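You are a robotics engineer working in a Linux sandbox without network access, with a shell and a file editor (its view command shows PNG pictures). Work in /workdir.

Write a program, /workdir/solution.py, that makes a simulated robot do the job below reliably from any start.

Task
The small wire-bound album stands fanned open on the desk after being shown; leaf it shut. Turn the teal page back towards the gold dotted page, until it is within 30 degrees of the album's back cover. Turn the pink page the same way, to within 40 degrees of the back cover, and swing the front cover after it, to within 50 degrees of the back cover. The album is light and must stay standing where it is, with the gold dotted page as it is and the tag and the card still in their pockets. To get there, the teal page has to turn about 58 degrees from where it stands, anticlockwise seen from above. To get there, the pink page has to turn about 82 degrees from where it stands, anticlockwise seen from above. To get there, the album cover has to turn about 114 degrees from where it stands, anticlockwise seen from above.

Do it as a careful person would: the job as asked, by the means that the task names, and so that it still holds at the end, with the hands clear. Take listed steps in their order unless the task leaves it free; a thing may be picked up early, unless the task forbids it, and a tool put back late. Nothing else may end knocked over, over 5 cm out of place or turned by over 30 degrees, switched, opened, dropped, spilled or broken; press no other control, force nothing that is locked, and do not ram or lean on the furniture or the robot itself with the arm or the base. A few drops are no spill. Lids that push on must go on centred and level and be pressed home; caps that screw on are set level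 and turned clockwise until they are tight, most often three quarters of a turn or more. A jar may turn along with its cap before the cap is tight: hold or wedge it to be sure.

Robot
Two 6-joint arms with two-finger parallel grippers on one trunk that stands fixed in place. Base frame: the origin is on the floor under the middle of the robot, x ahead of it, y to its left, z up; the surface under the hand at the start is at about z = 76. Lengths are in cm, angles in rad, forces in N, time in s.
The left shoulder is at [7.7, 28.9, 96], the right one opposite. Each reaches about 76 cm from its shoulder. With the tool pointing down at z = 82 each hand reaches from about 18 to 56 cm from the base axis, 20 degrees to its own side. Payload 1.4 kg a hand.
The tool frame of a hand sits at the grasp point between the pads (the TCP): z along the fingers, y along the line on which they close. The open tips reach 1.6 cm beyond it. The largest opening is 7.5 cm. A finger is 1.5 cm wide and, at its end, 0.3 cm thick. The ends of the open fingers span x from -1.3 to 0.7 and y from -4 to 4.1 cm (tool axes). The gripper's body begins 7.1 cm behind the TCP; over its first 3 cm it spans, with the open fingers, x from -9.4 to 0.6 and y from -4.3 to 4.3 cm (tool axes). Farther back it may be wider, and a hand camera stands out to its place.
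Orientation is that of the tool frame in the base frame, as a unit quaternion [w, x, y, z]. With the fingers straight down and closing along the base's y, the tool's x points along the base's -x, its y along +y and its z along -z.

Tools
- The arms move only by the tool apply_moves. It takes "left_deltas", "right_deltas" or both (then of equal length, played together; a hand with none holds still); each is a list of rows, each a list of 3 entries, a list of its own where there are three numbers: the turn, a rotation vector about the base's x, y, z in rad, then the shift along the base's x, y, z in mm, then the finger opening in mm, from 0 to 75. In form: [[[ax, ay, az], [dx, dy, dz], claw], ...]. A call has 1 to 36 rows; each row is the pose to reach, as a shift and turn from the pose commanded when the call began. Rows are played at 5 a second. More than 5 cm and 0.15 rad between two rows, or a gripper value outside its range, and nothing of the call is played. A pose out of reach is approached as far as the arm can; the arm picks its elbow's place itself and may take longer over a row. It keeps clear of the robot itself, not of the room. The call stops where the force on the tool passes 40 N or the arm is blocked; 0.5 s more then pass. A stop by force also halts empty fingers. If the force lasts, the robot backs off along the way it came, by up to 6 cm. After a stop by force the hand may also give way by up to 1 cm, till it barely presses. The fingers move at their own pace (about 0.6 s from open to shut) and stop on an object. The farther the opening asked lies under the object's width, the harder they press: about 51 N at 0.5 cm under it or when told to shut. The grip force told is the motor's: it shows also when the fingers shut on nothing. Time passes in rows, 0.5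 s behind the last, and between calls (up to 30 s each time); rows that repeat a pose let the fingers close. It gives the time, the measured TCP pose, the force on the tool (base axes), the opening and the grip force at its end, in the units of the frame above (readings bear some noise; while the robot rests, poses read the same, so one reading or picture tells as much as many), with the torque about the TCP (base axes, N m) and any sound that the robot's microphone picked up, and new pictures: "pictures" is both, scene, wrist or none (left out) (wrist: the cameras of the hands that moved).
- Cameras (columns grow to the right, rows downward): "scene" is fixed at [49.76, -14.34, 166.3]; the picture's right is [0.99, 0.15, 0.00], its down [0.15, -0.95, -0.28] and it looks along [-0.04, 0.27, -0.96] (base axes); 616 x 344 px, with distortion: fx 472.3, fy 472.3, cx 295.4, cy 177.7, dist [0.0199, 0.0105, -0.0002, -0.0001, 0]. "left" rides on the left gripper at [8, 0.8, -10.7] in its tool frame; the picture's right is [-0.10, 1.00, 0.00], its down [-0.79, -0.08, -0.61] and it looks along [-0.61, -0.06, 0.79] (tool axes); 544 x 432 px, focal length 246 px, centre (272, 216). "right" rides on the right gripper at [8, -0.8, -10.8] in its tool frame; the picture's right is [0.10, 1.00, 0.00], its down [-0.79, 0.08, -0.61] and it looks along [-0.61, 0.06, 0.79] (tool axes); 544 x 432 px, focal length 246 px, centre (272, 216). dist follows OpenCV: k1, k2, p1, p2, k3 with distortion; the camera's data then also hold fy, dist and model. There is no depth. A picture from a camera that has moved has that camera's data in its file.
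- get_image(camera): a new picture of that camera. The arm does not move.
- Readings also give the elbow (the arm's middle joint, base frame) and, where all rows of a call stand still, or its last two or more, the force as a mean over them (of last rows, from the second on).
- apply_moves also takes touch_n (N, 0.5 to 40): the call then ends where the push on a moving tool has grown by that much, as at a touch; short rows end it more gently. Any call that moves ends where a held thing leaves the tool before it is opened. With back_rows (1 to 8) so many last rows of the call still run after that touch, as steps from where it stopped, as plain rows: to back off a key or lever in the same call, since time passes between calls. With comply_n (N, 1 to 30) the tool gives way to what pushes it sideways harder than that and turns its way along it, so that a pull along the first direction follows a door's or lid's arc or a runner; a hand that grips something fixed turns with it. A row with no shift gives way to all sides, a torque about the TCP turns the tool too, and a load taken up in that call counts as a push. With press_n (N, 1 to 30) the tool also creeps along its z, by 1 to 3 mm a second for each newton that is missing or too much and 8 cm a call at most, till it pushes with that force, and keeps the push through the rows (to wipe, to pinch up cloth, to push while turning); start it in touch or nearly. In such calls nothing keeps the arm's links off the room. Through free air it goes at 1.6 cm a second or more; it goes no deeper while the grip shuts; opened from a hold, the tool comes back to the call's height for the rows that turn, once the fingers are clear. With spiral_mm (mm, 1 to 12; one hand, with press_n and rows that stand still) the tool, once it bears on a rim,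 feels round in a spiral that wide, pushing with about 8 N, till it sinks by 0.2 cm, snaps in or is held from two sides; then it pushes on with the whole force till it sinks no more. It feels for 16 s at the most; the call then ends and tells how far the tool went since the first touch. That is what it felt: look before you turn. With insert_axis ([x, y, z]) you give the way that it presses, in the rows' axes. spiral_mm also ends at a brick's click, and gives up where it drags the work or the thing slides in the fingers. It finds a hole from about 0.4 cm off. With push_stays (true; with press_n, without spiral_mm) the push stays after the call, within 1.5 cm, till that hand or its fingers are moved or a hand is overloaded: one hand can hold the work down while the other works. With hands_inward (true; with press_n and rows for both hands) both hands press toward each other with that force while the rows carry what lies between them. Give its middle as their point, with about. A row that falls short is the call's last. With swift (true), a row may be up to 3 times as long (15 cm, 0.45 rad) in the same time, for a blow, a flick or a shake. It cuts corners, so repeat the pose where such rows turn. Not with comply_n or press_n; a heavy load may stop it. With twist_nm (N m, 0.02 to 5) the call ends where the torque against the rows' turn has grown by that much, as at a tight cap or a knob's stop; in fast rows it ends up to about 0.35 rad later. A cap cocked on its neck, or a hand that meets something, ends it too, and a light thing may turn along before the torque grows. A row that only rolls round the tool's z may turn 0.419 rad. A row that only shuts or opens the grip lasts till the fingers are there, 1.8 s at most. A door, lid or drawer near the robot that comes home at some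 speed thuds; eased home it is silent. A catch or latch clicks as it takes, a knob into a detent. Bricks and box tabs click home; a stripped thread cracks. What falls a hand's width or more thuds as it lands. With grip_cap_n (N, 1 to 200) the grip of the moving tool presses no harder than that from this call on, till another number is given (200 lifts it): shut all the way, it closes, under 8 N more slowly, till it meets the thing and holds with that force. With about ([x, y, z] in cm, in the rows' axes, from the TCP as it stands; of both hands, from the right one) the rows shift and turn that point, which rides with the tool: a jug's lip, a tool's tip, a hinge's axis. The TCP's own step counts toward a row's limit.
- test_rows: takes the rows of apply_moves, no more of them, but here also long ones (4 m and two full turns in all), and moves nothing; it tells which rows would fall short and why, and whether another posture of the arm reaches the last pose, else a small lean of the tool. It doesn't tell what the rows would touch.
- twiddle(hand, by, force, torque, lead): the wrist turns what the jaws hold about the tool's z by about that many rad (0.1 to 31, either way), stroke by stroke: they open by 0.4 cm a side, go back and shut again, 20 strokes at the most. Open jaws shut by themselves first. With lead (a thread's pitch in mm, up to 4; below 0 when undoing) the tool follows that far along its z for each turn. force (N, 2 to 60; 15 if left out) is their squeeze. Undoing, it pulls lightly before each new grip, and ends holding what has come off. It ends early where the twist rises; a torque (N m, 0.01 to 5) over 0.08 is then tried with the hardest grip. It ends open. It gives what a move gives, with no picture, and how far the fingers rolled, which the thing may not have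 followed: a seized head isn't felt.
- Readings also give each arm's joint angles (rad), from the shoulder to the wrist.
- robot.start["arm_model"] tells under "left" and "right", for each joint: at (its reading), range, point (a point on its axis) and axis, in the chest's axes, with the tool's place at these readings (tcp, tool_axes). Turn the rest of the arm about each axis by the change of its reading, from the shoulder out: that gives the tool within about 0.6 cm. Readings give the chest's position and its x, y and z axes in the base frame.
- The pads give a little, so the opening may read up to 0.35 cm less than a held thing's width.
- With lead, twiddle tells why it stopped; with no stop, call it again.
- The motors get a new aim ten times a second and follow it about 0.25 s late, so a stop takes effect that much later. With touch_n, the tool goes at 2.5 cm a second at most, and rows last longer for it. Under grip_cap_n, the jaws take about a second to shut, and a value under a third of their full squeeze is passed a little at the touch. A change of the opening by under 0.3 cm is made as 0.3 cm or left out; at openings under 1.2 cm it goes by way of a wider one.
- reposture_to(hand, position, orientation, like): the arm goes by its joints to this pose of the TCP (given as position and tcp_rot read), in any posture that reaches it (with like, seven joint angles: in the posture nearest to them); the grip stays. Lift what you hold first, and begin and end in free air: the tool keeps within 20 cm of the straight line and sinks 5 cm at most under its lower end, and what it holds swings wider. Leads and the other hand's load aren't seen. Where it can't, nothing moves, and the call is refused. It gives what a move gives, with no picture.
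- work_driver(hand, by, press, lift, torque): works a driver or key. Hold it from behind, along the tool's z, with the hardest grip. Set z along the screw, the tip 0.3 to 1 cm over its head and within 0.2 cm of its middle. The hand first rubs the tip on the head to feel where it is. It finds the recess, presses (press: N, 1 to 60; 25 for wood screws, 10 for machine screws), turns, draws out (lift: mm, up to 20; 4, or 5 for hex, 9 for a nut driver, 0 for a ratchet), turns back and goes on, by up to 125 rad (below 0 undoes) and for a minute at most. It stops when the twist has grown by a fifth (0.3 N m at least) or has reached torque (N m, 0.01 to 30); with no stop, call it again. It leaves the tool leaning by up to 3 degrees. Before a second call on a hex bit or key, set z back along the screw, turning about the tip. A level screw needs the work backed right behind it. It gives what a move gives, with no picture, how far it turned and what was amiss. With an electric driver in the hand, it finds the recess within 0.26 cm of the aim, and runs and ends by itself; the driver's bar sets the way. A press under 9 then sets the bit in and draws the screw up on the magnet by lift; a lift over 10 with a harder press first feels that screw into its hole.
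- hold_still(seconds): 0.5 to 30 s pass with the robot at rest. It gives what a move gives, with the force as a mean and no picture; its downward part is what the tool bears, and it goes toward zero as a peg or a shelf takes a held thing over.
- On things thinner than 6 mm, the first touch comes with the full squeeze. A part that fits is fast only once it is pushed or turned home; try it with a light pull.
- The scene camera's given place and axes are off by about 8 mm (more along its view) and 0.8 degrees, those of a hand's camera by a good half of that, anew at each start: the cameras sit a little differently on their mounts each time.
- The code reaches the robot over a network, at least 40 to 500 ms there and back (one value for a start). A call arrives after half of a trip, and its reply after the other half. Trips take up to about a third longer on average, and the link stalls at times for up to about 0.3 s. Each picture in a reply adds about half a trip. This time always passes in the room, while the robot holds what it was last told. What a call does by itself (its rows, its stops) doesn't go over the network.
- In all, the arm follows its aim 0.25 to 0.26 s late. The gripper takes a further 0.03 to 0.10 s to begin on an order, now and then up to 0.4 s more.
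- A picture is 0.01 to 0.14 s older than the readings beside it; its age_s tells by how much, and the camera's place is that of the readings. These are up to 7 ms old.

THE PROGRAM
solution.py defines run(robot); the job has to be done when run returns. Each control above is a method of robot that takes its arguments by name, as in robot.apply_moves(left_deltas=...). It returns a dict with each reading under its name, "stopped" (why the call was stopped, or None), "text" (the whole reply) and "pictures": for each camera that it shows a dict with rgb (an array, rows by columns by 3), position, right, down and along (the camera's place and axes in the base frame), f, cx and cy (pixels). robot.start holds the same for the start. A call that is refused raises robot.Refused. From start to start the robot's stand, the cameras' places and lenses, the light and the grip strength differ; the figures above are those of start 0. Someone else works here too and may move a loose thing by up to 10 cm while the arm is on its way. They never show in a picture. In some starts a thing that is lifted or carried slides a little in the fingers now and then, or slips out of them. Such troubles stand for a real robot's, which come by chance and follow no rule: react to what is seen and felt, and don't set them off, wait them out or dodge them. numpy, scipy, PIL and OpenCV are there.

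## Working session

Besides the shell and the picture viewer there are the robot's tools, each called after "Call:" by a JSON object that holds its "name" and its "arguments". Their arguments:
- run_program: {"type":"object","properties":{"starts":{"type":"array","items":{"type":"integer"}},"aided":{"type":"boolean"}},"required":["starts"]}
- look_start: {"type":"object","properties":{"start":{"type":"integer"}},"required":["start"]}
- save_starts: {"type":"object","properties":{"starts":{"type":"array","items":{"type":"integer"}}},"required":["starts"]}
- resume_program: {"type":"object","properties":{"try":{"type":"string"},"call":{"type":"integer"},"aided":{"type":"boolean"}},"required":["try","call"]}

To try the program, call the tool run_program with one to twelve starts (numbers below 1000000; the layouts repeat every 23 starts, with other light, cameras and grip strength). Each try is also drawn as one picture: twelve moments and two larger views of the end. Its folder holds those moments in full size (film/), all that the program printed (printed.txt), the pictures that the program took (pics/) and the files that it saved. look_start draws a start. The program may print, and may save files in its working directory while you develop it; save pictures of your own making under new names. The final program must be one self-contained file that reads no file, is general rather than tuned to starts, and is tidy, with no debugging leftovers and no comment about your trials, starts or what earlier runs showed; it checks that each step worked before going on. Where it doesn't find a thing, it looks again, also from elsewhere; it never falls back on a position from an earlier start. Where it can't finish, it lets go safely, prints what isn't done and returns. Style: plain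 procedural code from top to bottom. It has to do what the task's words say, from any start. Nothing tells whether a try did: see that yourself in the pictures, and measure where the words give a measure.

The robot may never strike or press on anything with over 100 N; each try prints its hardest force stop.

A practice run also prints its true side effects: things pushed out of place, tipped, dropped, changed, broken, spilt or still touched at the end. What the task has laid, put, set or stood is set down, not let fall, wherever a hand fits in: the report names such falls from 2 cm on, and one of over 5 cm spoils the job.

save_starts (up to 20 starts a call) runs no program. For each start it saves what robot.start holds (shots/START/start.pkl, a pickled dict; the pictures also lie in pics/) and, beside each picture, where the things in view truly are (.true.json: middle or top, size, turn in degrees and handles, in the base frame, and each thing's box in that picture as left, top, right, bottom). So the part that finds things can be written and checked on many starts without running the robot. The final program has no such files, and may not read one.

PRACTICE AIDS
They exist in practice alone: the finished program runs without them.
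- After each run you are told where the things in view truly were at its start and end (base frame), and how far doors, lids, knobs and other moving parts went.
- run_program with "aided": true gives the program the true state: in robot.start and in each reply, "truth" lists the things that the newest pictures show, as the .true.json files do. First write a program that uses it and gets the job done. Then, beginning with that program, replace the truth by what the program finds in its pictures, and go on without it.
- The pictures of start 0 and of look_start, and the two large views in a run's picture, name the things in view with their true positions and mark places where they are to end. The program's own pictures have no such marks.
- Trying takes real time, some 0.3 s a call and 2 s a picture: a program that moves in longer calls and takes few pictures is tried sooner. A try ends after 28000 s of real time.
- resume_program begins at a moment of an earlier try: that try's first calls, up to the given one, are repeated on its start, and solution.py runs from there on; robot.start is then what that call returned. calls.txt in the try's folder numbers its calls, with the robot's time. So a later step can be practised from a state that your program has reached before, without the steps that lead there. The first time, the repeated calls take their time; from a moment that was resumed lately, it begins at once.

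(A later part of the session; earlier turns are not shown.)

Call:
{"name": "run_program", "arguments": {"starts": [5,6,7], "aided": true}}

```text
start 5: the program ran to its end; ended at 113 s after 73 calls; force stops 0; side effects: album was pushed out of place; picture: runs/009_start5/film.png
truly, at the start (base frame, cm): teal page middle [54.4, -2.2, 82.3], turned to 70.0 degrees (shut 0.0, open 182.0); pink page middle [53.7, 3.0, 82.0], turned to 100.0 degrees (shut 0.0, open 186.0); album cover middle [55.2, 9.8, 82.2], turned to 139.3 degrees (shut 0.0, open 194.0); journal card middle [51.7, -3.7, 84.8], turned -150.0 degrees; dotted tag middle [56.6, 3.2, 84.0], turned -180.0 degrees; gold dotted page middle [64.5, -6.6, 82.6], turned to 3.2 degrees (shut 0.0, open 178.0); blank chipboard tag middle [48.8, -49.0, 76.4], turned -87.0 degrees; scrapbook album middle [64.5, -6.2, 82.2], turned -90.0 degrees; scrapbook layout middle [75.5, -18.5, 91.3], turned -90.0 degrees; metal table lamp middle [65.0, 33.4, 108.1], turned -90.0 degrees; lamp button middle [62.6, 29.3, 78.9], slid to -0.0 (shut 0.0, open 0.4); lid middle [69.6, -44.0, 85.6], turned -112.0 degrees; white paint bottle middle [69.6, -44.0, 81.0], turned -112.0 degrees; blank chipboard tag middle [49.2, -58.5, 76.4], turned -92.0 degrees
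truly, at the end (base frame, cm): teal page middle [62.8, -2.2, 82.3], turned to 28.9 degrees (shut 0.0, open 182.0); pink page middle [62.5, -1.3, 82.0], turned to 30.2 degrees (shut 0.0, open 186.0); album cover middle [56.6, 11.8, 82.2], turned to 123.7 degrees (shut 0.0, open 194.0); blank chipboard tag middle [48.8, -49.0, 76.4], turned -87.0 degrees; blank chipboard tag middle [49.2, -58.5, 76.4], turned -92.0 degrees; metal table lamp middle [65.0, 33.4, 108.1], turned -90.0 degrees; craft mat middle [53.0, -58.5, 76.1], turned -90.0 degrees; lamp button middle [62.6, 29.3, 78.9], slid to -0.0 (shut 0.0, open 0.4); blank chipboard tag middle [49.6, -68.0, 76.4], turned -85.0 degrees; lid middle [69.6, -44.0, 85.6], turned -112.0 degrees; lid middle [69.0, -53.2, 85.6], turned -59.0 degrees; lid middle [71.2, -48.6, 85.6], turned -80.0 degrees; white paint bottle middle [69.6, -44.0, 81.0], turned -112.0 degrees; pink paint bottle middle [69.0, -53.2, 81.0], turned -59.0 degrees; teal paint bottle middle [71.2, -48.6, 81.0], turned -80.0 degrees; lamp shade middle [65.0, 33.4, 128.9], turned to 0.0 degrees (shut 0.0, open 360.0)
truly, parts that move: teal page turns from 0 (shut) to 182 (open) degrees: 70 at the start, 28.9 to 97 on the way, 28.9 at the end; pink page turns from 0 (shut) to 186 (open) degrees: 100 at the start, 30.2 to 100 on the way, 30.2 at the end; album cover turns from 0 (shut) to 194 (open) degrees: 139.3 at the start, 123.3 to 139.3 on the way, 123.7 at the end; gold dotted page turns from 0 (shut) to 178 (open) degrees: 3.2 at the start, 0 to 3.2 on the way, 0.1 at the end; lamp button slides from 0 (shut) to 4 (open) mm: -0 at the start, -0 to -0 on the way, -0 at the end; clips drawer slides from 0 (shut) to 240 (open) mm: -0 at the start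, -0 to -0 on the way, -0 at the end; twine drawer slides from 0 (shut) to 240 (open) mm: 0 at the start, 0 to 0 on the way, 0 at the end; yellow drawer slides from 0 (shut) to 240 (open) mm: 0 at the start, 0 to 0 on the way, 0 at the end
teal page: last seen 92 degrees from the back cover
pink page: last seen 95 degrees from the back cover
front cover: last seen 127 degrees from the back cover
Not done: stopped at the teal page: the album is no longer seen; the teal page isn't within 30 degrees; the pink page isn't within 40 degrees; the front cover isn't within 50 degrees; the gold dotted page has turned

start 6: the program ran to its end; ended at 215 s after 134 calls; force stops 0; side effects: album was pushed out of place; picture: runs/009_start6/film.png
truly, at the start (base frame, cm): teal page middle [59.4, 2.8, 82.3], turned to 70.0 degrees (shut 0.0, open 182.0); pink page middle [58.7, 8.0, 82.0], turned to 100.0 degrees (shut 0.0, open 186.0); album cover middle [60.2, 14.8, 82.2], turned to 139.3 degrees (shut 0.0, open 194.0); journal card middle [56.7, 1.3, 84.8], turned -150.0 degrees; dotted tag middle [61.6, 8.2, 84.0], turned -180.0 degrees; blank chipboard tag middle [53.8, -44.0, 76.4], turned -87.0 degrees; gold dotted page middle [69.5, -1.6, 82.6], turned to 3.2 degrees (shut 0.0, open 178.0)
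truly, at the end (base frame, cm): teal page middle [67.4, -10.3, 82.3], turned to 15.4 degrees (shut 0.0, open 182.0); pink page middle [65.8, -9.8, 82.0], turned to 22.1 degrees (shut 0.0, open 186.0); album cover middle [64.1, -10.8, 82.2], turned to 29.5 degrees (shut 0.0, open 194.0); blank chipboard tag middle [53.8, -44.0, 76.4], turned -87.0 degrees; blank chipboard tag middle [54.2, -53.5, 76.4], turned -92.0 degrees; craft mat middle [58.0, -53.5, 76.1], turned -90.0 degrees; blank chipboard tag middle [54.6, -63.0, 76.4], turned -85.0 degrees; metal table lamp middle [70.0, 38.4, 108.1], turned -90.0 degrees; lamp button middle [67.6, 34.3, 78.9], slid to -0.0 (shut 0.0, open 0.4); lid middle [74.0, -48.2, 85.6], turned -59.0 degrees; lid middle [74.6, -39.0, 85.6], turned -112.0 degrees
truly, parts that move: teal page turns from 0 (shut) to 182 (open) degrees: 70 at the start, 14.1 to 107.1 on the way, 15.4 at the end; pink page turns from 0 (shut) to 186 (open) degrees: 100 at the start, 21.6 to 140.5 on the way, 22.1 at the end; album cover turns from 0 (shut) to 194 (open) degrees: 139.3 at the start, 29.5 to 146.4 on the way, 29.5 at the end; gold dotted page turns from 0 (shut) to 178 (open) degrees: 3.2 at the start, 1.9 to 3.4 on the way, 1.9 at the end; lamp button slides from 0 (shut) to 4 (open) mm: -0 at the start, -0 to -0 on the way, -0 at the end; yellow drawer slides from 0 (shut) to 240 (open) mm: 0 at the start, 0 to 0 on the way, 0 at the end; teal drawer slides from 0 (shut) to 240 (open) mm: 0 at the start, 0 to 0 on the way, 0 at the end; purple drawer slides from 0 (shut) to 240 (open) mm: 0 at the start, 0 to 0 on the way, 0 at the end
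teal page: last seen 17 degrees from the back cover
pink page: last seen 24 degrees from the back cover
front cover: last seen 32 degrees from the back cover
Not done: the album doesn't stand where it was first seen

start 7: the program ran to its end; ended at 190 s after 125 calls; force stops 3, the hardest at 40 N; side effects: lamp shade was changed; picture: runs/009_start7/film.png
truly, at the start (base frame, cm): teal page middle [54.4, -7.2, 82.3], turned to 70.0 degrees (shut 0.0, open 182.0); pink page middle [53.7, -2.0, 82.0], turned to 100.0 degrees (shut 0.0, open 186.0); album cover middle [55.2, 4.8, 82.2], turned to 139.3 degrees (shut 0.0, open 194.0); journal card middle [51.7, -8.7, 84.8], turned -150.0 degrees; dotted tag middle [56.6, -1.8, 84.0], turned -180.0 degrees; gold dotted page middle [64.5, -11.6, 82.6], turned to 3.2 degrees (shut 0.0, open 178.0); scrapbook album middle [64.5, -11.2, 82.2], turned -90.0 degrees; blank chipboard tag middle [48.8, -54.0, 76.4], turned -87.0 degrees; metal table lamp middle [65.0, 28.4, 108.1], turned -90.0 degrees; lamp button middle [62.6, 24.3, 78.9], slid to -0.0 (shut 0.0, open 0.4); scrapbook layout middle [75.5, -23.5, 91.3], turned -90.0 degrees
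truly, at the end (base frame, cm): teal page middle [61.4, -15.8, 82.3], turned to 14.2 degrees (shut 0.0, open 182.0); pink page middle [59.6, -15.2, 82.0], turned to 22.7 degrees (shut 0.0, open 186.0); album cover middle [57.8, -16.1, 82.2], turned to 30.1 degrees (shut 0.0, open 194.0); blank chipboard tag middle [48.8, -54.0, 76.4], turned -87.0 degrees; metal table lamp middle [65.0, 28.4, 108.1], turned -90.0 degrees; blank chipboard tag middle [49.2, -63.5, 76.4], turned -92.0 degrees; craft mat middle [53.0, -63.5, 76.1], turned -90.0 degrees; journal card middle [61.7, -18.6, 84.8], turned -82.0 degrees; lid middle [69.6, -49.0, 85.6], turned -112.0 degrees; lid middle [69.0, -58.2, 85.6], turned -59.0 degrees; blank chipboard tag middle [49.6, -73.0, 76.4], turned -85.0 degrees; white paint bottle middle [69.6, -49.0, 81.0], turned -112.0 degrees; lid middle [71.2, -53.6, 85.6], turned -80.0 degrees; metal table lamp cord middle [54.9, 69.4, 76.9]; dotted tag middle [59.5, -12.2, 84.0], turned -91.0 degrees; gold dotted page middle [63.0, -15.3, 82.6], turned to 6.2 degrees (shut 0.0, open 178.0)
truly, parts that move: teal page turns from 0 (shut) to 182 (open) degrees: 70 at the start, 13.5 to 86 on the way, 14.2 at the end; pink page turns from 0 (shut) to 186 (open) degrees: 100 at the start, 22.4 to 124.7 on the way, 22.7 at the end; album cover turns from 0 (shut) to 194 (open) degrees: 139.3 at the start, 30.1 to 153.6 on the way, 30.1 at the end; gold dotted page turns from 0 (shut) to 178 (open) degrees: 3.2 at the start, 3.2 to 6.7 on the way, 6.2 at the end; lamp button slides from 0 (shut) to 4 (open) mm: -0 at the start, -0 to -0 on the way, -0 at the end; purple drawer slides from 0 (shut) to 240 (open) mm: 0 at the start, 0 to 0 on the way, 0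 at the end; yellow drawer slides from 0 (shut) to 240 (open) mm: 0 at the start, 0 to 0 on the way, 0 at the end; blue drawer slides from 0 (shut) to 240 (open) mm: 0 at the start, 0 to 0 on the way, 0 at the end
teal page: last seen 14 degrees from the back cover
pink page: last seen 22 degrees from the back cover
front cover: last seen 30 degrees from the back cover
Not done: the album doesn't stand where it was first seen
```

```bash
cd /workdir && for s in 5 6 7; do echo == $s; cat runs/009_start$s/trace.txt; done; grep -n -i "stop\|force" runs/009_start7/calls.txt | cut -c1-220 | head -20; head -24 runs/009_start7/calls.txt | cut -c1-160
```

```text
== 5
  see scene True [61.1  2.2] back -80.0 [  5.   70.5  99.5 139. ] [86 74 89 81 91] true [None, 70.0, 100.0, 139.3] [62.8, 3.0, 82.2]
plan teal page goal 15.0 right {} 14.0
  MOVE FAILED right [ 32. -42. 100.]
shoved
  see scene True [62.7  6.5] back -77.5 [  3.  92.  96. 129.] [87 45 36 65 94] true [0.0, 95.2, 96.5, 128.9] [64.8, 7.1, 82.2]
  see scene True [62.7  6.5] back -77.5 [  3.  92.  96. 129.] [90 45 34 65 93] true [None, 95.2, 96.5, 128.9] [64.8, 7.1, 82.2]
plan teal page goal 15.0 right {} 14.0
  see scene True [62.7  6.5] back -77.5 [  3.  92.  96. 129.] [88 45 36 64 93] true [0.0, 95.2, 96.5, 128.9] [64.8, 7.1, 82.2]
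  see scene False [62.8  6.6] back -78.0 [  3.   93.   96.  127.5] [87 44 28 60 91] true [None, 97.0, 98.2, 127.7] [65.0, 7.1, 82.2]
  see scene False [62.8  6.6] back -78.0 [  3.  93.  96. 128.] [87 43 28 63 91] true [None, 97.0, 98.2, 127.7] [65.0, 7.1, 82.2]
  see right True [65.2  9.5] back -77.0 [ 10.5  92.   95.  127. ] [66 29 36 67 91] true [None, 97.0, 98.2, 127.7] [65.0, 7.1, 82.2]
plan teal page goal 15.0 right {} 14.0
  see scene False [63.7  6.5] back -80.0 [  3.   26.5  29.5 123.5] [96 46  5 63 78] true [None, 28.9, 30.2, 123.7] [65.7, 7.2, 82.2]
  see scene False [63.7  6.5] back -80.0 [  3.   26.5  29.5 123.5] [96 46  5 63 78] true [None, 28.9, 30.2, 123.7] [65.7, 7.2, 82.2]
  see right False [66.1  9.4] back -78.5 [ 11.5  28.5  35.  123.5] [78 27 88 24 80] true [None, 28.9, 30.2, 123.7] [65.7, 7.2, 82.2]
  see left False [65.5  6.1] back -77.5 [ 11.5  29.5  32.5 127. ] [60  9 57 30 83] true [0.1, 28.9, 30.2, 123.7] [65.7, 7.2, 82.2]
  see scene False [63.7  6.5] back -80.0 [  3.   26.5  29.5 123.5] [95 46  5 62 78] true [None, 28.9, 30.2, 123.7] [65.7, 7.2, 82.2]
  see scene False [63.6  6.4] back -79.5 [  3.   27.   30.  124.5] [90 48 10 60 80] true [None, 28.9, 30.2, 123.7] [65.7, 7.2, 82.2]
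  see right False [66.2  9.3] back -79.0 [ 11.   28.5  35.  123. ] [79 28 82 29 79] true [None, 28.9, 30.2, 123.7] [65.7, 7.2, 82.2]
  see left False [65.6  6.1] back -78.5 [ 11.   29.   37.5 125.5] [56 10 71 21 84] true [0.1, 28.9, 30.2, 123.7] [65.7, 7.2, 82.2]
== 6
  see scene True [68.2  8. ] back -80.0 [  3.   70.5  99.  138.5] [88 72 88 80 83] true [None, 70.0, 100.0, 139.3] [67.8, 8.0, 82.2]
plan teal page goal 15.0 right {} 14.0
  MOVE FAILED left [ 32.  42. 100.]
shoved
  see scene True [65.5 -0.2] back -65.0 [  6.  106.5 136.  142.5] [72 59 78 89 82] true [3.4, 107.1, 137.3, 143.2] [65.1, -0.2, 82.2]
  see scene True [65.5 -0.2] back -65.0 [  6.  106.5 136.  142.5] [72 58 80 89 84] true [3.4, 107.1, 137.3, 143.2] [65.1, -0.2, 82.2]
  test: left hand would fall short: row 26, 28 (row 26: the arm is stretched; short by 0.9 cm and 0.0 rad; no clear posture reaches the last pose from here)
  test: left hand would fall short: row 24 (row 24: the arm is stretched; short by 1.6 cm and 0.0 rad; no clear posture reaches the last pose from here; it does with the tool turned by [-0.122, -0.157, -0.157
plan teal page goal 15.0 left {} 14.0
  see scene True [65.5 -0.2] back -65.0 [  6.  106.5 136.  142.5] [72 58 85 88 86] true [3.4, 107.1, 137.3, 143.2] [65.1, -0.2, 82.2]
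  see scene True [65.2 -0.3] back -63.5 [  6.   64.5 138.  144.5] [77 56 94 89 81] true [None, 64.3, 138.4, 144.4] [64.9, -0.3, 82.2]
plan teal page goal 15.0 right {'left': array([-128. ,    1.3])} 14.0
  see scene True [65.1 -0.2] back -63.5 [  6.   64.  138.  144.5] [79 55 94 88 83] true [3.1, 64.3, 138.4, 144.4] [64.9, -0.3, 82.2]
  see scene True [64.9 -0.2] back -62.5 [  3.   28.5 139.  145.5] [80 73 89 85 88] true [None, 28.0, 139.9, 145.8] [64.8, -0.5, 82.2]
plan teal page goal 15.0 right {'left': array([-128. ,    1.3]), 'right': array([-91. ,   1.3])} 14.0
  see scene True [64.9 -0.2] back -62.5 [  3.   29.  139.  145.5] [80 73 89 83 89] true [2.8, 28.0, 139.9, 145.8] [64.8, -0.5, 82.2]
  see scene True [64.7 -0.2] back -62.0 [  3.   15.5 140.  146.5] [82 86 72 86 89] true [None, 14.1, 140.5, 146.4] [64.7, -0.5, 82.2]
  test: left hand would fall short: row 28 (row 28: the arm is stretched; short by 4.6 cm and 0.017 rad; no clear posture reaches the last pose from here; it does with the tool turned by [-0.175, -0.489, 0.0]
plan pink page goal 22.5 left {'left': array([-128. ,    1.3]), 'right': array([-77.5,   0.3])} 14.0
  see scene True [64.7 -0.2] back -62.0 [  3.   15.5 140.  146.5] [81 85 72 87 89] true [2.9, 14.1, 140.5, 146.4] [64.7, -0.5, 82.2]
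  see scene True [65.2 -0.7] back -62.0 [  3.   16.5  59.  145.5] [76 76 75 91 78] true [None, 14.6, 57.9, 144.6] [65.0, -0.5, 82.2]
plan pink page goal 22.5 right {'left': array([-121. ,    0.3]), 'right': array([-77.5,   0.3])} 14.0
  see scene True [65.2 -0.7] back -62.0 [  3.   16.5  59.  145.5] [77 76 75 91 78] true [2.5, 14.6, 57.9, 144.6] [65.0, -0.5, 82.2]
  see scene True [65.2 -0.8] back -61.5 [  3.   16.   23.  145.5] [73 66 94 79 77] true [None, 15.1, 21.6, 144.7] [64.9, -0.6, 82.2]
  test: left hand would fall short: row 28 (row 28: the arm is stretched; short by 5.8 cm and 0.0 rad; no clear posture reaches the last pose from here; it does with the tool turned by [-0.297, -0.436, 0.0] r
plan front cover goal 30.0 left {'left': array([-121. ,    0.3]), 'right': array([-84.5,   0.5])} 14.0
  see scene True [65.2 -0.8] back -61.5 [  3.   16.   23.  145.5] [72 66 94 79 77] true [2.2, 15.1, 21.6, 144.7] [64.9, -0.6, 82.2]
  see scene True [65.3 -0.9] back -61.5 [ 3.  16.5 23.5 57.5] [65 60 97 81 95] true [None, 15.2, 21.8, 56.0] [65.0, -0.7, 82.2]
plan front cover goal 30.0 right {'left': array([-119. ,   -0.3]), 'right': array([-84.5,   0.5])} 14.0
  see scene True [65.3 -0.9] back -61.5 [ 3.  16.5 23.5 57.5] [64 57 97 82 96] true [1.9, 15.2, 21.8, 56.0] [65.0, -0.7, 82.2]
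  see scene True [65.4 -1. ] back -61.5 [ 3.  17.  24.  31.5] [62 65 97 99 95] true [None, 15.4, 22.1, 29.5] [65.1, -0.7, 82.2]
== 7
  see scene True [62.2 -2.3] back -80.5 [  3.5  69.5 100.  139.5] [86 63 88 83 86] true [None, 70.0, 100.0, 139.3] [62.8, -2.0, 82.2]
plan teal page goal 15.0 right {} 14.0
  MOVE FAILED left [ 32.  42. 100.]
shoved
  see scene True [59.3 -5.9] back -70.0 [  5.5  85.5 122.  150. ] [86 99 90 91 72] true [5.7, 86.0, 122.3, 151.4] [59.8, -5.6, 82.2]
  see scene True [59.3 -5.9] back -70.0 [  5.5  85.5 122.  150. ] [88 99 90 91 73] true [5.7, 86.0, 122.3, 151.4] [59.8, -5.6, 82.2]
plan teal page goal 15.0 right {} 14.0
  see scene True [59.2 -5.9] back -69.5 [  6.   86.  122.5 151. ] [90 98 89 92 70] true [5.7, 86.0, 122.3, 151.4] [59.8, -5.6, 82.2]
  see scene True [58.9 -6. ] back -68.0 [  6.   30.  124.5 152.5] [91 97 70 79 70] true [6.2, 29.8, 124.6, 152.9] [59.6, -5.8, 82.2]
plan teal page goal 15.0 right {'right': array([-98. ,  -1.8])} 14.0
  see scene True [58.9 -6. ] back -68.0 [  6.   30.  124.5 152.5] [92 96 69 80 69] true [6.2, 29.8, 124.6, 152.9] [59.6, -5.8, 82.2]
  see scene True [58.9 -6. ] back -68.0 [  6.   14.  124.5 152.5] [91 99 93 81 72] true [6.0, 13.5, 124.7, 153.1] [59.6, -5.8, 82.2]
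  test: left hand would fall short: row 28 (row 28: the arm is stretched; short by 2.9 cm and 0.017 rad; no clear posture reaches the last pose from here; it does with the tool turned by [-0.262, -0.454, -0.0
plan pink page goal 22.0 left {'right': array([-82. ,  -2.3])} 14.0
  MOVE FAILED left [37.5  5.3 98. ]
  see scene True [58.9 -6. ] back -68.0 [  6.   14.  125.  153.5] [ 92 100  92  71  83] true [6.0, 13.5, 124.7, 153.1] [59.6, -5.8, 82.2]
  test: left hand would fall short: row 28 (row 28: the arm is stretched; short by 1.1 cm and 0.0 rad; no clear posture reaches the last pose from here; it does with the tool turned by [-0.279, -0.454, 0.0] r
plan pink page goal 22.0 left {'right': array([-82. ,  -2.3])} 14.0
  see scene True [58.8 -6. ] back -68.0 [  6.   14.   58.5 153. ] [93 96 94 66 83] true [None, 14.0, 59.4, 153.3] [59.5, -5.9, 82.2]
plan pink page goal 22.0 right {'right': array([-82. ,  -2.3]), 'left': array([-126.5,   -1.4])} 14.0
  see scene True [58.8 -6. ] back -68.0 [  6.   14.   58.5 153. ] [93 96 94 66 82] true [6.5, 14.0, 59.4, 153.3] [59.5, -5.9, 82.2]
  see scene True [58.7 -6.1] back -67.0 [  6.5  14.5  22.5 154. ] [95 96 93 83 82] true [None, 14.4, 22.6, 153.6] [59.4, -6.0, 82.2]
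  test: left hand would fall short: row 28 (row 28: the arm is stretched; short by 2.4 cm and 0.017 rad; no clear posture reaches the last pose from here; it does with the tool turned by [-0.314, -0.419, 0.0]
plan front cover goal 30.0 left {'right': array([-89.5,  -3. ]), 'left': array([-126.5,   -1.4])} 14.0
  see scene True [58.7 -6.1] back -67.0 [  6.5  14.5  22.5 154. ] [95 96 93 84 81] true [6.7, 14.4, 22.6, 153.6] [59.4, -6.0, 82.2]
  see scene True [59.1 -6.4] back -68.5 [ 6.  14.5 22.5 62.5] [92 99 94 90 89] true [None, 14.0, 22.4, 62.7] [59.7, -6.0, 82.2]
plan front cover goal 30.0 right {'right': array([-89.5,  -3. ]), 'left': array([-131. ,   -2.9])} 14.0
  see scene True [59.1 -6.4] back -68.5 [ 6.  14.5 22.5 62.5] [92 99 94 90 90] true [6.1, 14.0, 22.4, 62.7] [59.7, -6.0, 82.2]
  see scene True [59.1 -6.1] back -69.0 [ 6.  14.  22.5 29.5] [91 99 93 99 78] true [None, 14.2, 22.7, 30.1] [59.9, -6.1, 82.2]
1 1.1 s hold_still
2 2.2 s hold_still
3 4.8 s apply_moves
4 5.9 s hold_still
5 7.0 s hold_still
6 8.8 s apply_moves
7 8.9 s get_image
8 10.8 s hold_still
9 10.9 s test_rows
10 12.0 s hold_still
11 15.2 s apply_moves
12 16.3 s hold_still
13 21.1 s apply_moves
14 22.2 s hold_still
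15 23.6 s apply_moves
16 24.9 s hold_still
17 26.0 s hold_still
18 27.1 s apply_moves
19 28.2 s hold_still
20 30.6 s apply_moves
21 30.7 s get_image
22 32.6 s hold_still
23 33.7 s hold_still
24 36.2 s apply_moves
```

View /workdir/runs/009_start5/film.png

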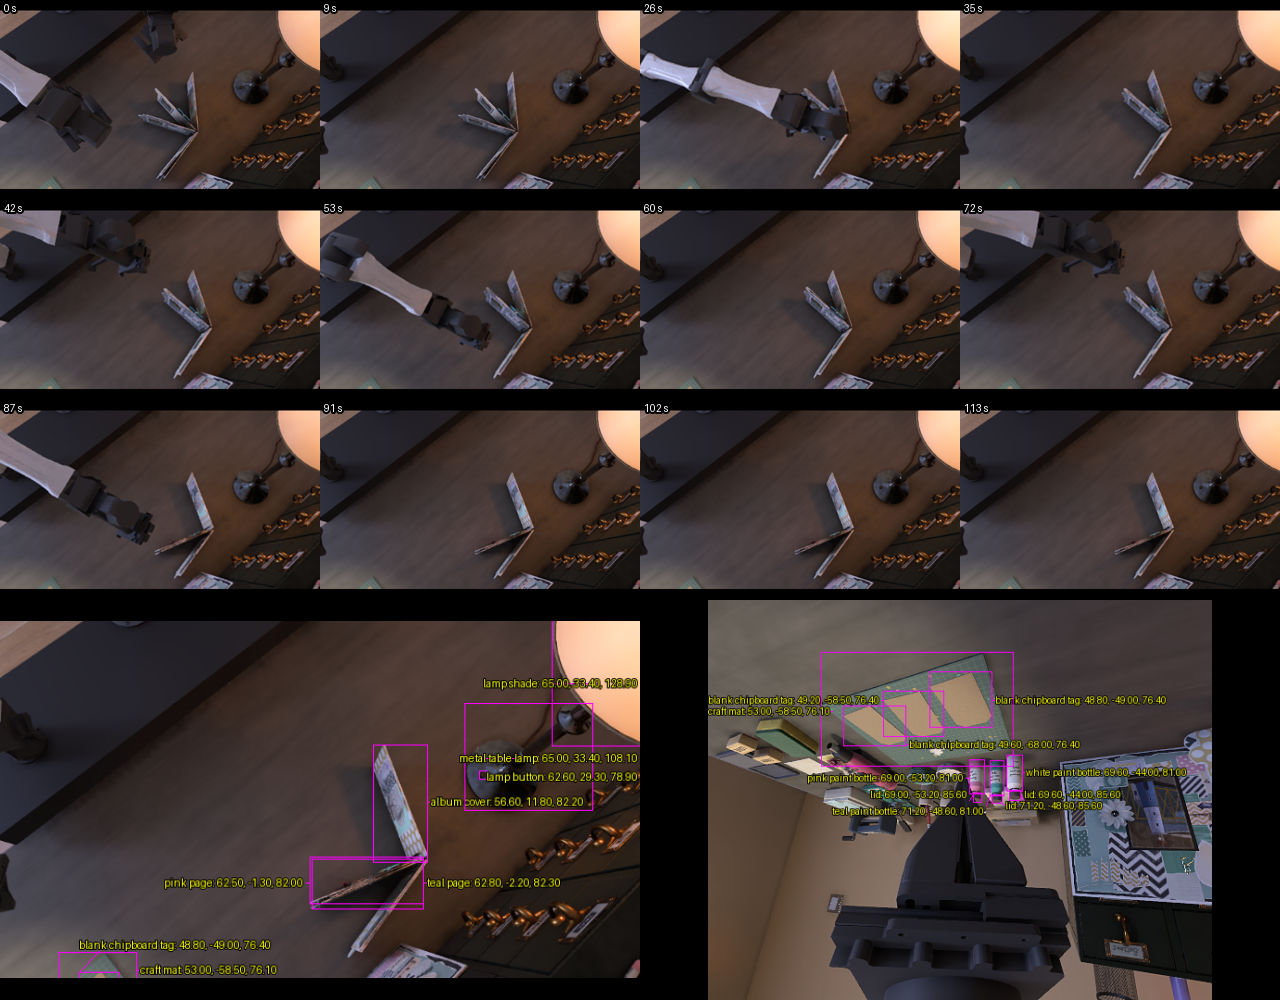

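View /workdir/runs/009_start7/film.png

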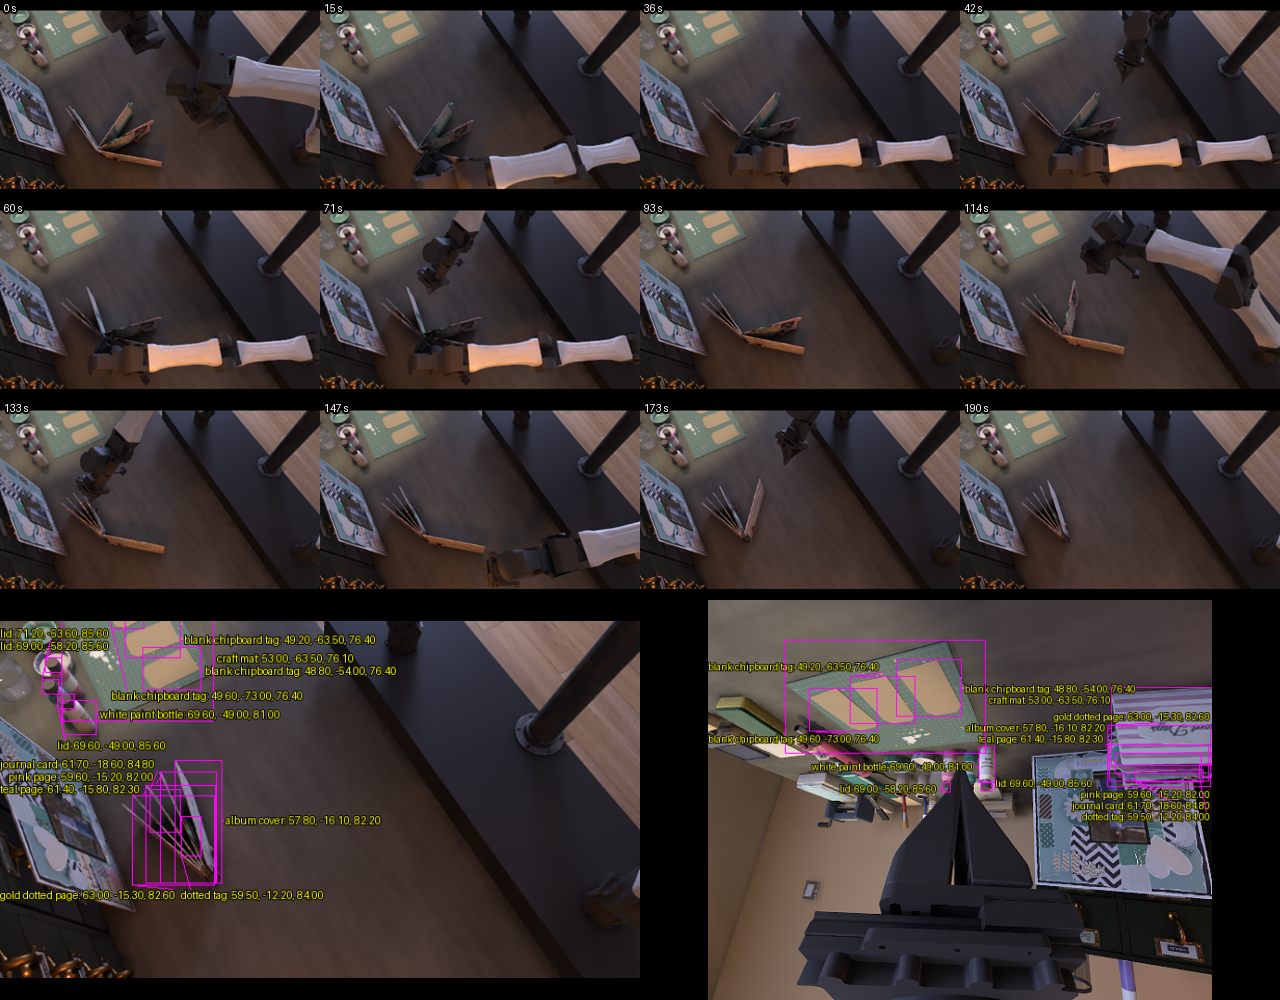

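```bash
cd /workdir && sed -n 8,24p runs/009_start5/calls.txt; cat > solution.py <<'EOF'
def run(robot):
    print(robot.start["text"][:1200])
EOF
cat false.py; cat common.py | head -60
```

```text
8 10.3 s hold_still
9 10.4 s test_rows
10 11.5 s hold_still
11 14.7 s apply_moves
12 15.7 s hold_still
13 20.1 s apply_moves
14 21.2 s hold_still
15 23.5 s apply_moves
16 24.6 s hold_still
17 25.6 s hold_still
18 26.4 s apply_moves
19 27.6 s hold_still
20 29.6 s apply_moves
21 29.7 s get_image
22 31.7 s hold_still
23 32.8 s hold_still
24 35.4 s apply_moves
from ev import *
out=[]
for d in list(starts())+[d for d in dataset() if d['kind']=='hover'][::3]:
    cam=dict(d['cam']);im=cam['rgb'].copy()
    p=d['pivot'];P=[[p[0]+23*np.cos(a)*f,p[1]+23*np.sin(a)*f,z] for a in np.radians(np.arange(-72,-232,-5)) for z in(76,90) for f in (1,-.15)]
    m=np.zeros(im.shape[:2],np.uint8);cv2.fillConvexPoly(m,cv2.convexHull(proj(cam,np.array(P)).astype(np.int32)),255)
    cam['rgb']=cv2.inpaint(im,m,3,cv2.INPAINT_TELEA)
    a=vis.find_album(cam);out.append((a['scores'].mean(),a['scores'].min(),d['start'],a['spine'],a['scores']))
for o in sorted(out,key=lambda o:-o[0])[:4]+sorted(out,key=lambda o:-o[1])[:3]:print(o[2:],round(float(o[0]),2))
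import json,pickle,glob,numpy as np,cv2
def load(s):
    t={}
    for c in ('left','right','scene'):
        t.update({x['name']:x for x in json.load(open(f'/workdir/shots/{s}/pics/000_{c}.true.json'))['things']})
    st=pickle.load(open(f'/workdir/shots/{s}/start.pkl','rb'))
    return st,t
def proj(c,P):
    P=np.asarray(P,float)-np.asarray(c['position'])
    x=P@np.asarray(c['right']);y=P@np.asarray(c['down']);z=P@np.asarray(c['along'])
    x=x/z;y=y/z
    if 'dist' in c:
        k1,k2,p1,p2,k3=c['dist'];r=x*x+y*y;g=1+k1*r+k2*r*r+k3*r**3
        x,y=x*g+2*p1*x*y+p2*(r+2*x*x),y*g+p1*(r+2*y*y)+2*p2*x*y
    return np.stack([c['cx']+c['f']*x,c['cy']+c.get('fy',c['f'])*y],-1)
def ortho(c,z,x0,x1,y0,y1,res):
    # picture: up = +x, left = +y
    xs=x1-res*np.arange(round((x1-x0)/res));ys=y1-res*np.arange(round((y1-y0)/res))
    X,Y=np.meshgrid(xs,ys,indexing='ij')
    uv=proj(c,np.stack([X,Y,np.full_like(X,z)],-1)).astype(np.float32)
    return cv2.remap(c['rgb'],uv[...,0],uv[...,1],cv2.INTER_CUBIC)
def dataset(pattern='/workdir/runs/006_start*'):
    """list of dict(start, kind, cam, reply, pivot, dirs[gold,teal,pink,cover], now)"""
    out=[]
    for d in sorted(glob.glob(pattern),key=lambda d:int(d.split('start')[-1])):
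        L,M=pickle.load(open(d+'/log.pkl','rb'));known={'gold dotted page':dict(now=3.2)}
        for i,r in enumerate(L):
            t={x['name']:x for x in r['truth']};known.update(t)
            p=np.array(known['teal page']['pivot'][:2]);c=known['album cover']
            v=np.array(c['handles'][0][:2])-np.array(c['pivot'][:2])
            back=np.degrees(np.arctan2(v[1],v[0]))+c['now']+0.0
            back=(back+180)%360-180
            now=[known[k]['now'] for k in('gold dotted page','teal page','pink page','album cover')]
            for name,cam in r['pictures'].items():
                out.append(dict(start=int(d.split('start')[-1]),i=i,kind=r['kind'],name=name,cam=cam,reply=r,pivot=p,back=back,now=now,model=M))
    return out
def sheet(ims,n):
    ims=list(ims)+[np.zeros_like(ims[0])]*(-len(ims)%n)
    return np.vstack([np.hstack(ims[i:i+n]) for i in range(0,len(ims),n)])
```

Call:
{"name": "resume_program", "arguments": {"try": "009_start5", "call": 20}}

```text
start 5: the program ran to its end; ended at 30 s after 0 calls; force stops 0; side effects: none; picture: runs/010_start5/film.png
truly, at the start (base frame, cm): teal page middle [54.4, -2.2, 82.3], turned to 70.0 degrees (shut 0.0, open 182.0); pink page middle [53.7, 3.0, 82.0], turned to 100.0 degrees (shut 0.0, open 186.0); album cover middle [55.2, 9.8, 82.2], turned to 139.3 degrees (shut 0.0, open 194.0); journal card middle [51.7, -3.7, 84.8], turned -150.0 degrees; dotted tag middle [56.6, 3.2, 84.0], turned -180.0 degrees; gold dotted page middle [64.5, -6.6, 82.6], turned to 3.2 degrees (shut 0.0, open 178.0); blank chipboard tag middle [48.8, -49.0, 76.4], turned -87.0 degrees; scrapbook album middle [64.5, -6.2, 82.2], turned -90.0 degrees; scrapbook layout middle [75.5, -18.5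, 91.3], turned -90.0 degrees; metal table lamp middle [65.0, 33.4, 108.1], turned -90.0 degrees; lamp button middle [62.6, 29.3, 78.9], slid to -0.0 (shut 0.0, open 0.4); lid middle [69.6, -44.0, 85.6], turned -112.0 degrees; white paint bottle middle [69.6, -44.0, 81.0], turned -112.0 degrees; blank chipboard tag middle [49.2, -58.5, 76.4], turned -92.0 degrees
truly, at the end (base frame, cm): teal page middle [55.1, 5.6, 82.3], turned to 95.2 degrees (shut 0.0, open 182.0); pink page middle [55.7, 6.3, 82.0], turned to 96.5 degrees (shut 0.0, open 186.0); album cover middle [55.9, 12.2, 82.2], turned to 128.9 degrees (shut 0.0, open 194.0); journal card middle [52.2, 5.4, 84.8], turned -173.0 degrees; dotted tag middle [58.6, 6.8, 84.0], turned -174.0 degrees; scrapbook album middle [66.8, -2.0, 82.2], turned -88.0 degrees; gold dotted page middle [67.4, -2.3, 82.6], turned to 0.0 degrees (shut 0.0, open 178.0); metal table lamp middle [65.0, 33.4, 108.1], turned -90.0 degrees; lamp button middle [62.6, 29.3, 78.9], slid to -0.0 (shut 0.0, open 0.4); scrapbook layout middle [75.5, -18.5, 91.3], turned -90.0 degrees
truly, parts that move: teal page turns from 0 (shut) to 182 (open) degrees: 70 at the start, 70 to 95.2 on the way, 95.2 at the end; pink page turns from 0 (shut) to 186 (open) degrees: 100 at the start, 93.9 to 100 on the way, 96.5 at the end; album cover turns from 0 (shut) to 194 (open) degrees: 139.3 at the start, 128.9 to 139.3 on the way, 128.9 at the end; gold dotted page turns from 0 (shut) to 178 (open) degrees: 3.2 at the start, 0 to 3.2 on the way, 0 at the end; lamp button slides from 0 (shut) to 4 (open) mm: -0 at the start, -0 to -0 on the way, -0 at the end; clips drawer slides from 0 (shut) to 240 (open) mm: -0 at the start, -0 to -0 on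 the way, -0 at the end; twine drawer slides from 0 (shut) to 240 (open) mm: 0 at the start, 0 to 0 on the way, 0 at the end; yellow drawer slides from 0 (shut) to 240 (open) mm: 0 at the start, 0 to 0 on the way, 0 at the end
clock: 29.6
left_position: [31.87, 41.94, 99.96]
left_tcp_rot: [0.291, -0.208, 0.932, 0.066]
left_wrist_force: [2.0, 0.0, 0.6]
left_torque: [0.0, 0.05, 0.04]
left_grip_width: 0.0
left_grasp_force: 34.6
left_joint angles: [-0.429, -0.339, 0.0, 2.098, 0.777, 1.578, 0.007]
left_elbow: [-0.21, 27.19, 120.9]
right_position: [37.99, -4.77, 97.89]
right_tcp_rot: [0.395, -0.3, 0.856, 0.143]
right_wrist_force: [5.1, 2.3, 0.7]
right_torque: [0.03, -0.07, 0.07]
right_grip_width: 0.0
right_grasp_force: 38.5
right_joint angles: [0.66, -0.051, 0.0, 2.084, 0.241, 1.552, -0.005]
right_elbow: [6.49, -29.61, 122.42]
right joints allow a turn about the tool's z of: [2.094, -2.094]
chest position: [0.0, -0.01, 96.0]
chest axes: [[1.0, 0.0, 0.0], [0.0, 1.0, 0.0], [0.0, 0.0, 1.0]]
```

Call:
{"name": "resume_program", "arguments": {"try": "009_start5", "call": 18}}

```text
start 5: the program ran to its end; ended at 26 s after 0 calls; force stops 0; side effects: none; picture: runs/011_start5/film.png
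truly, at the start (base frame, cm): teal page middle [54.4, -2.2, 82.3], turned to 70.0 degrees (shut 0.0, open 182.0); pink page middle [53.7, 3.0, 82.0], turned to 100.0 degrees (shut 0.0, open 186.0); album cover middle [55.2, 9.8, 82.2], turned to 139.3 degrees (shut 0.0, open 194.0); journal card middle [51.7, -3.7, 84.8], turned -150.0 degrees; dotted tag middle [56.6, 3.2, 84.0], turned -180.0 degrees; gold dotted page middle [64.5, -6.6, 82.6], turned to 3.2 degrees (shut 0.0, open 178.0); blank chipboard tag middle [48.8, -49.0, 76.4], turned -87.0 degrees; scrapbook album middle [64.5, -6.2, 82.2], turned -90.0 degrees; scrapbook layout middle [75.5, -18.5, 91.3], turned -90.0 degrees; metal table lamp middle [65.0, 33.4, 108.1], turned -90.0 degrees; lamp button middle [62.6, 29.3, 78.9], slid to -0.0 (shut 0.0, open 0.4); lid middle [69.6, -44.0, 85.6], turned -112.0 degrees; white paint bottle middle [69.6, -44.0, 81.0], turned -112.0 degrees; blank chipboard tag middle [49.2, -58.5, 76.4], turned -92.0 degrees
truly, at the end (base frame, cm): teal page middle [55.1, 5.6, 82.3], turned to 95.2 degrees (shut 0.0, open 182.0); pink page middle [55.7, 6.3, 82.0], turned to 96.5 degrees (shut 0.0, open 186.0); album cover middle [55.9, 12.2, 82.2], turned to 128.9 degrees (shut 0.0, open 194.0); dotted tag middle [58.6, 6.8, 84.0], turned -174.0 degrees; scrapbook album middle [66.8, -2.0, 82.2], turned -88.0 degrees; journal card middle [52.2, 5.4, 84.8], turned -173.0 degrees; gold dotted page middle [67.4, -2.3, 82.6], turned to 0.0 degrees (shut 0.0, open 178.0); scrapbook layout middle [75.5, -18.5, 91.3], turned -90.0 degrees; lamp button middle [62.6, 29.3, 78.9], slid to -0.0 (shut 0.0, open 0.4); purple drawer middle [92.1, 7.3, 90.8], slid to 0.0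 (shut 0.0, open 24.0); metal table lamp middle [65.0, 33.4, 108.1], turned -90.0 degrees; yellow drawer middle [92.1, 7.3, 100.9], slid to 0.0 (shut 0.0, open 24.0); white drawer middle [92.1, 7.3, 80.8], slid to 0.0 (shut 0.0, open 24.0); twine drawer middle [92.1, -9.0, 90.8], slid to 0.0 (shut 0.0, open 24.0); clips drawer middle [92.1, -9.0, 100.9], slid to -0.0 (shut 0.0, open 24.0); tickets drawer middle [92.1, -9.0, 80.8], slid to 0.0 (shut 0.0, open 24.0)
truly, parts that move: teal page turns from 0 (shut) to 182 (open) degrees: 70 at the start, 70 to 95.2 on the way, 95.2 at the end; pink page turns from 0 (shut) to 186 (open) degrees: 100 at the start, 93.9 to 100 on the way, 96.5 at the end; album cover turns from 0 (shut) to 194 (open) degrees: 139.3 at the start, 128.9 to 139.3 on the way, 128.9 at the end; gold dotted page turns from 0 (shut) to 178 (open) degrees: 3.2 at the start, 0 to 3.2 on the way, 0 at the end; lamp button slides from 0 (shut) to 4 (open) mm: -0 at the start, -0 to -0 on the way, -0 at the end; clips drawer slides from 0 (shut) to 240 (open) mm: -0 at the start, -0 to -0 on the way, -0 at the end; twine drawer slides from 0 (shut) to 240 (open) mm: 0 at the start, 0 to 0 on the way, 0 at the end; yellow drawer slides from 0 (shut) to 240 (open) mm: 0 at the start, 0 to 0 on the way, 0 at the end
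clock: 26.4
left_position: [31.87, 41.94, 99.97]
left_tcp_rot: [0.291, -0.208, 0.932, 0.066]
left_wrist_force: [2.1, 0.0, 0.7]
left_torque: [0.0, 0.05, 0.04]
left_grip_width: 0.0
left_grasp_force: 34.6
left_joint angles: [-0.429, -0.339, 0.0, 2.096, 0.777, 1.578, 0.007]
left_elbow: [-0.11, 27.19, 120.9]
right_position: [62.09, 3.42, 92.19]
right_tcp_rot: [0.372, -0.418, 0.805, 0.197]
right_wrist_force: [4.7, 2.8, -0.4]
right_torque: [-0.01, -0.02, -0.02]
right_grip_width: 0.0
right_grasp_force: 38.5
right_joint angles: [0.464, 1.215, 0.0, 0.346, 0.778, 1.194, -0.333]
right_elbow: [29.89, -18.01, 105.22]
right hand out of reach, approached as far as the arm can: row 1 (row 1: the arm is stretched; short by 2.0 cm and 0.0 rad)
right joints allow a turn about the tool's z of: [0.0, -0.175]
chest position: [0.0, -0.01, 96.0]
chest axes: [[1.0, 0.0, 0.0], [0.0, 1.0, 0.0], [0.0, 0.0, 1.0]]
```

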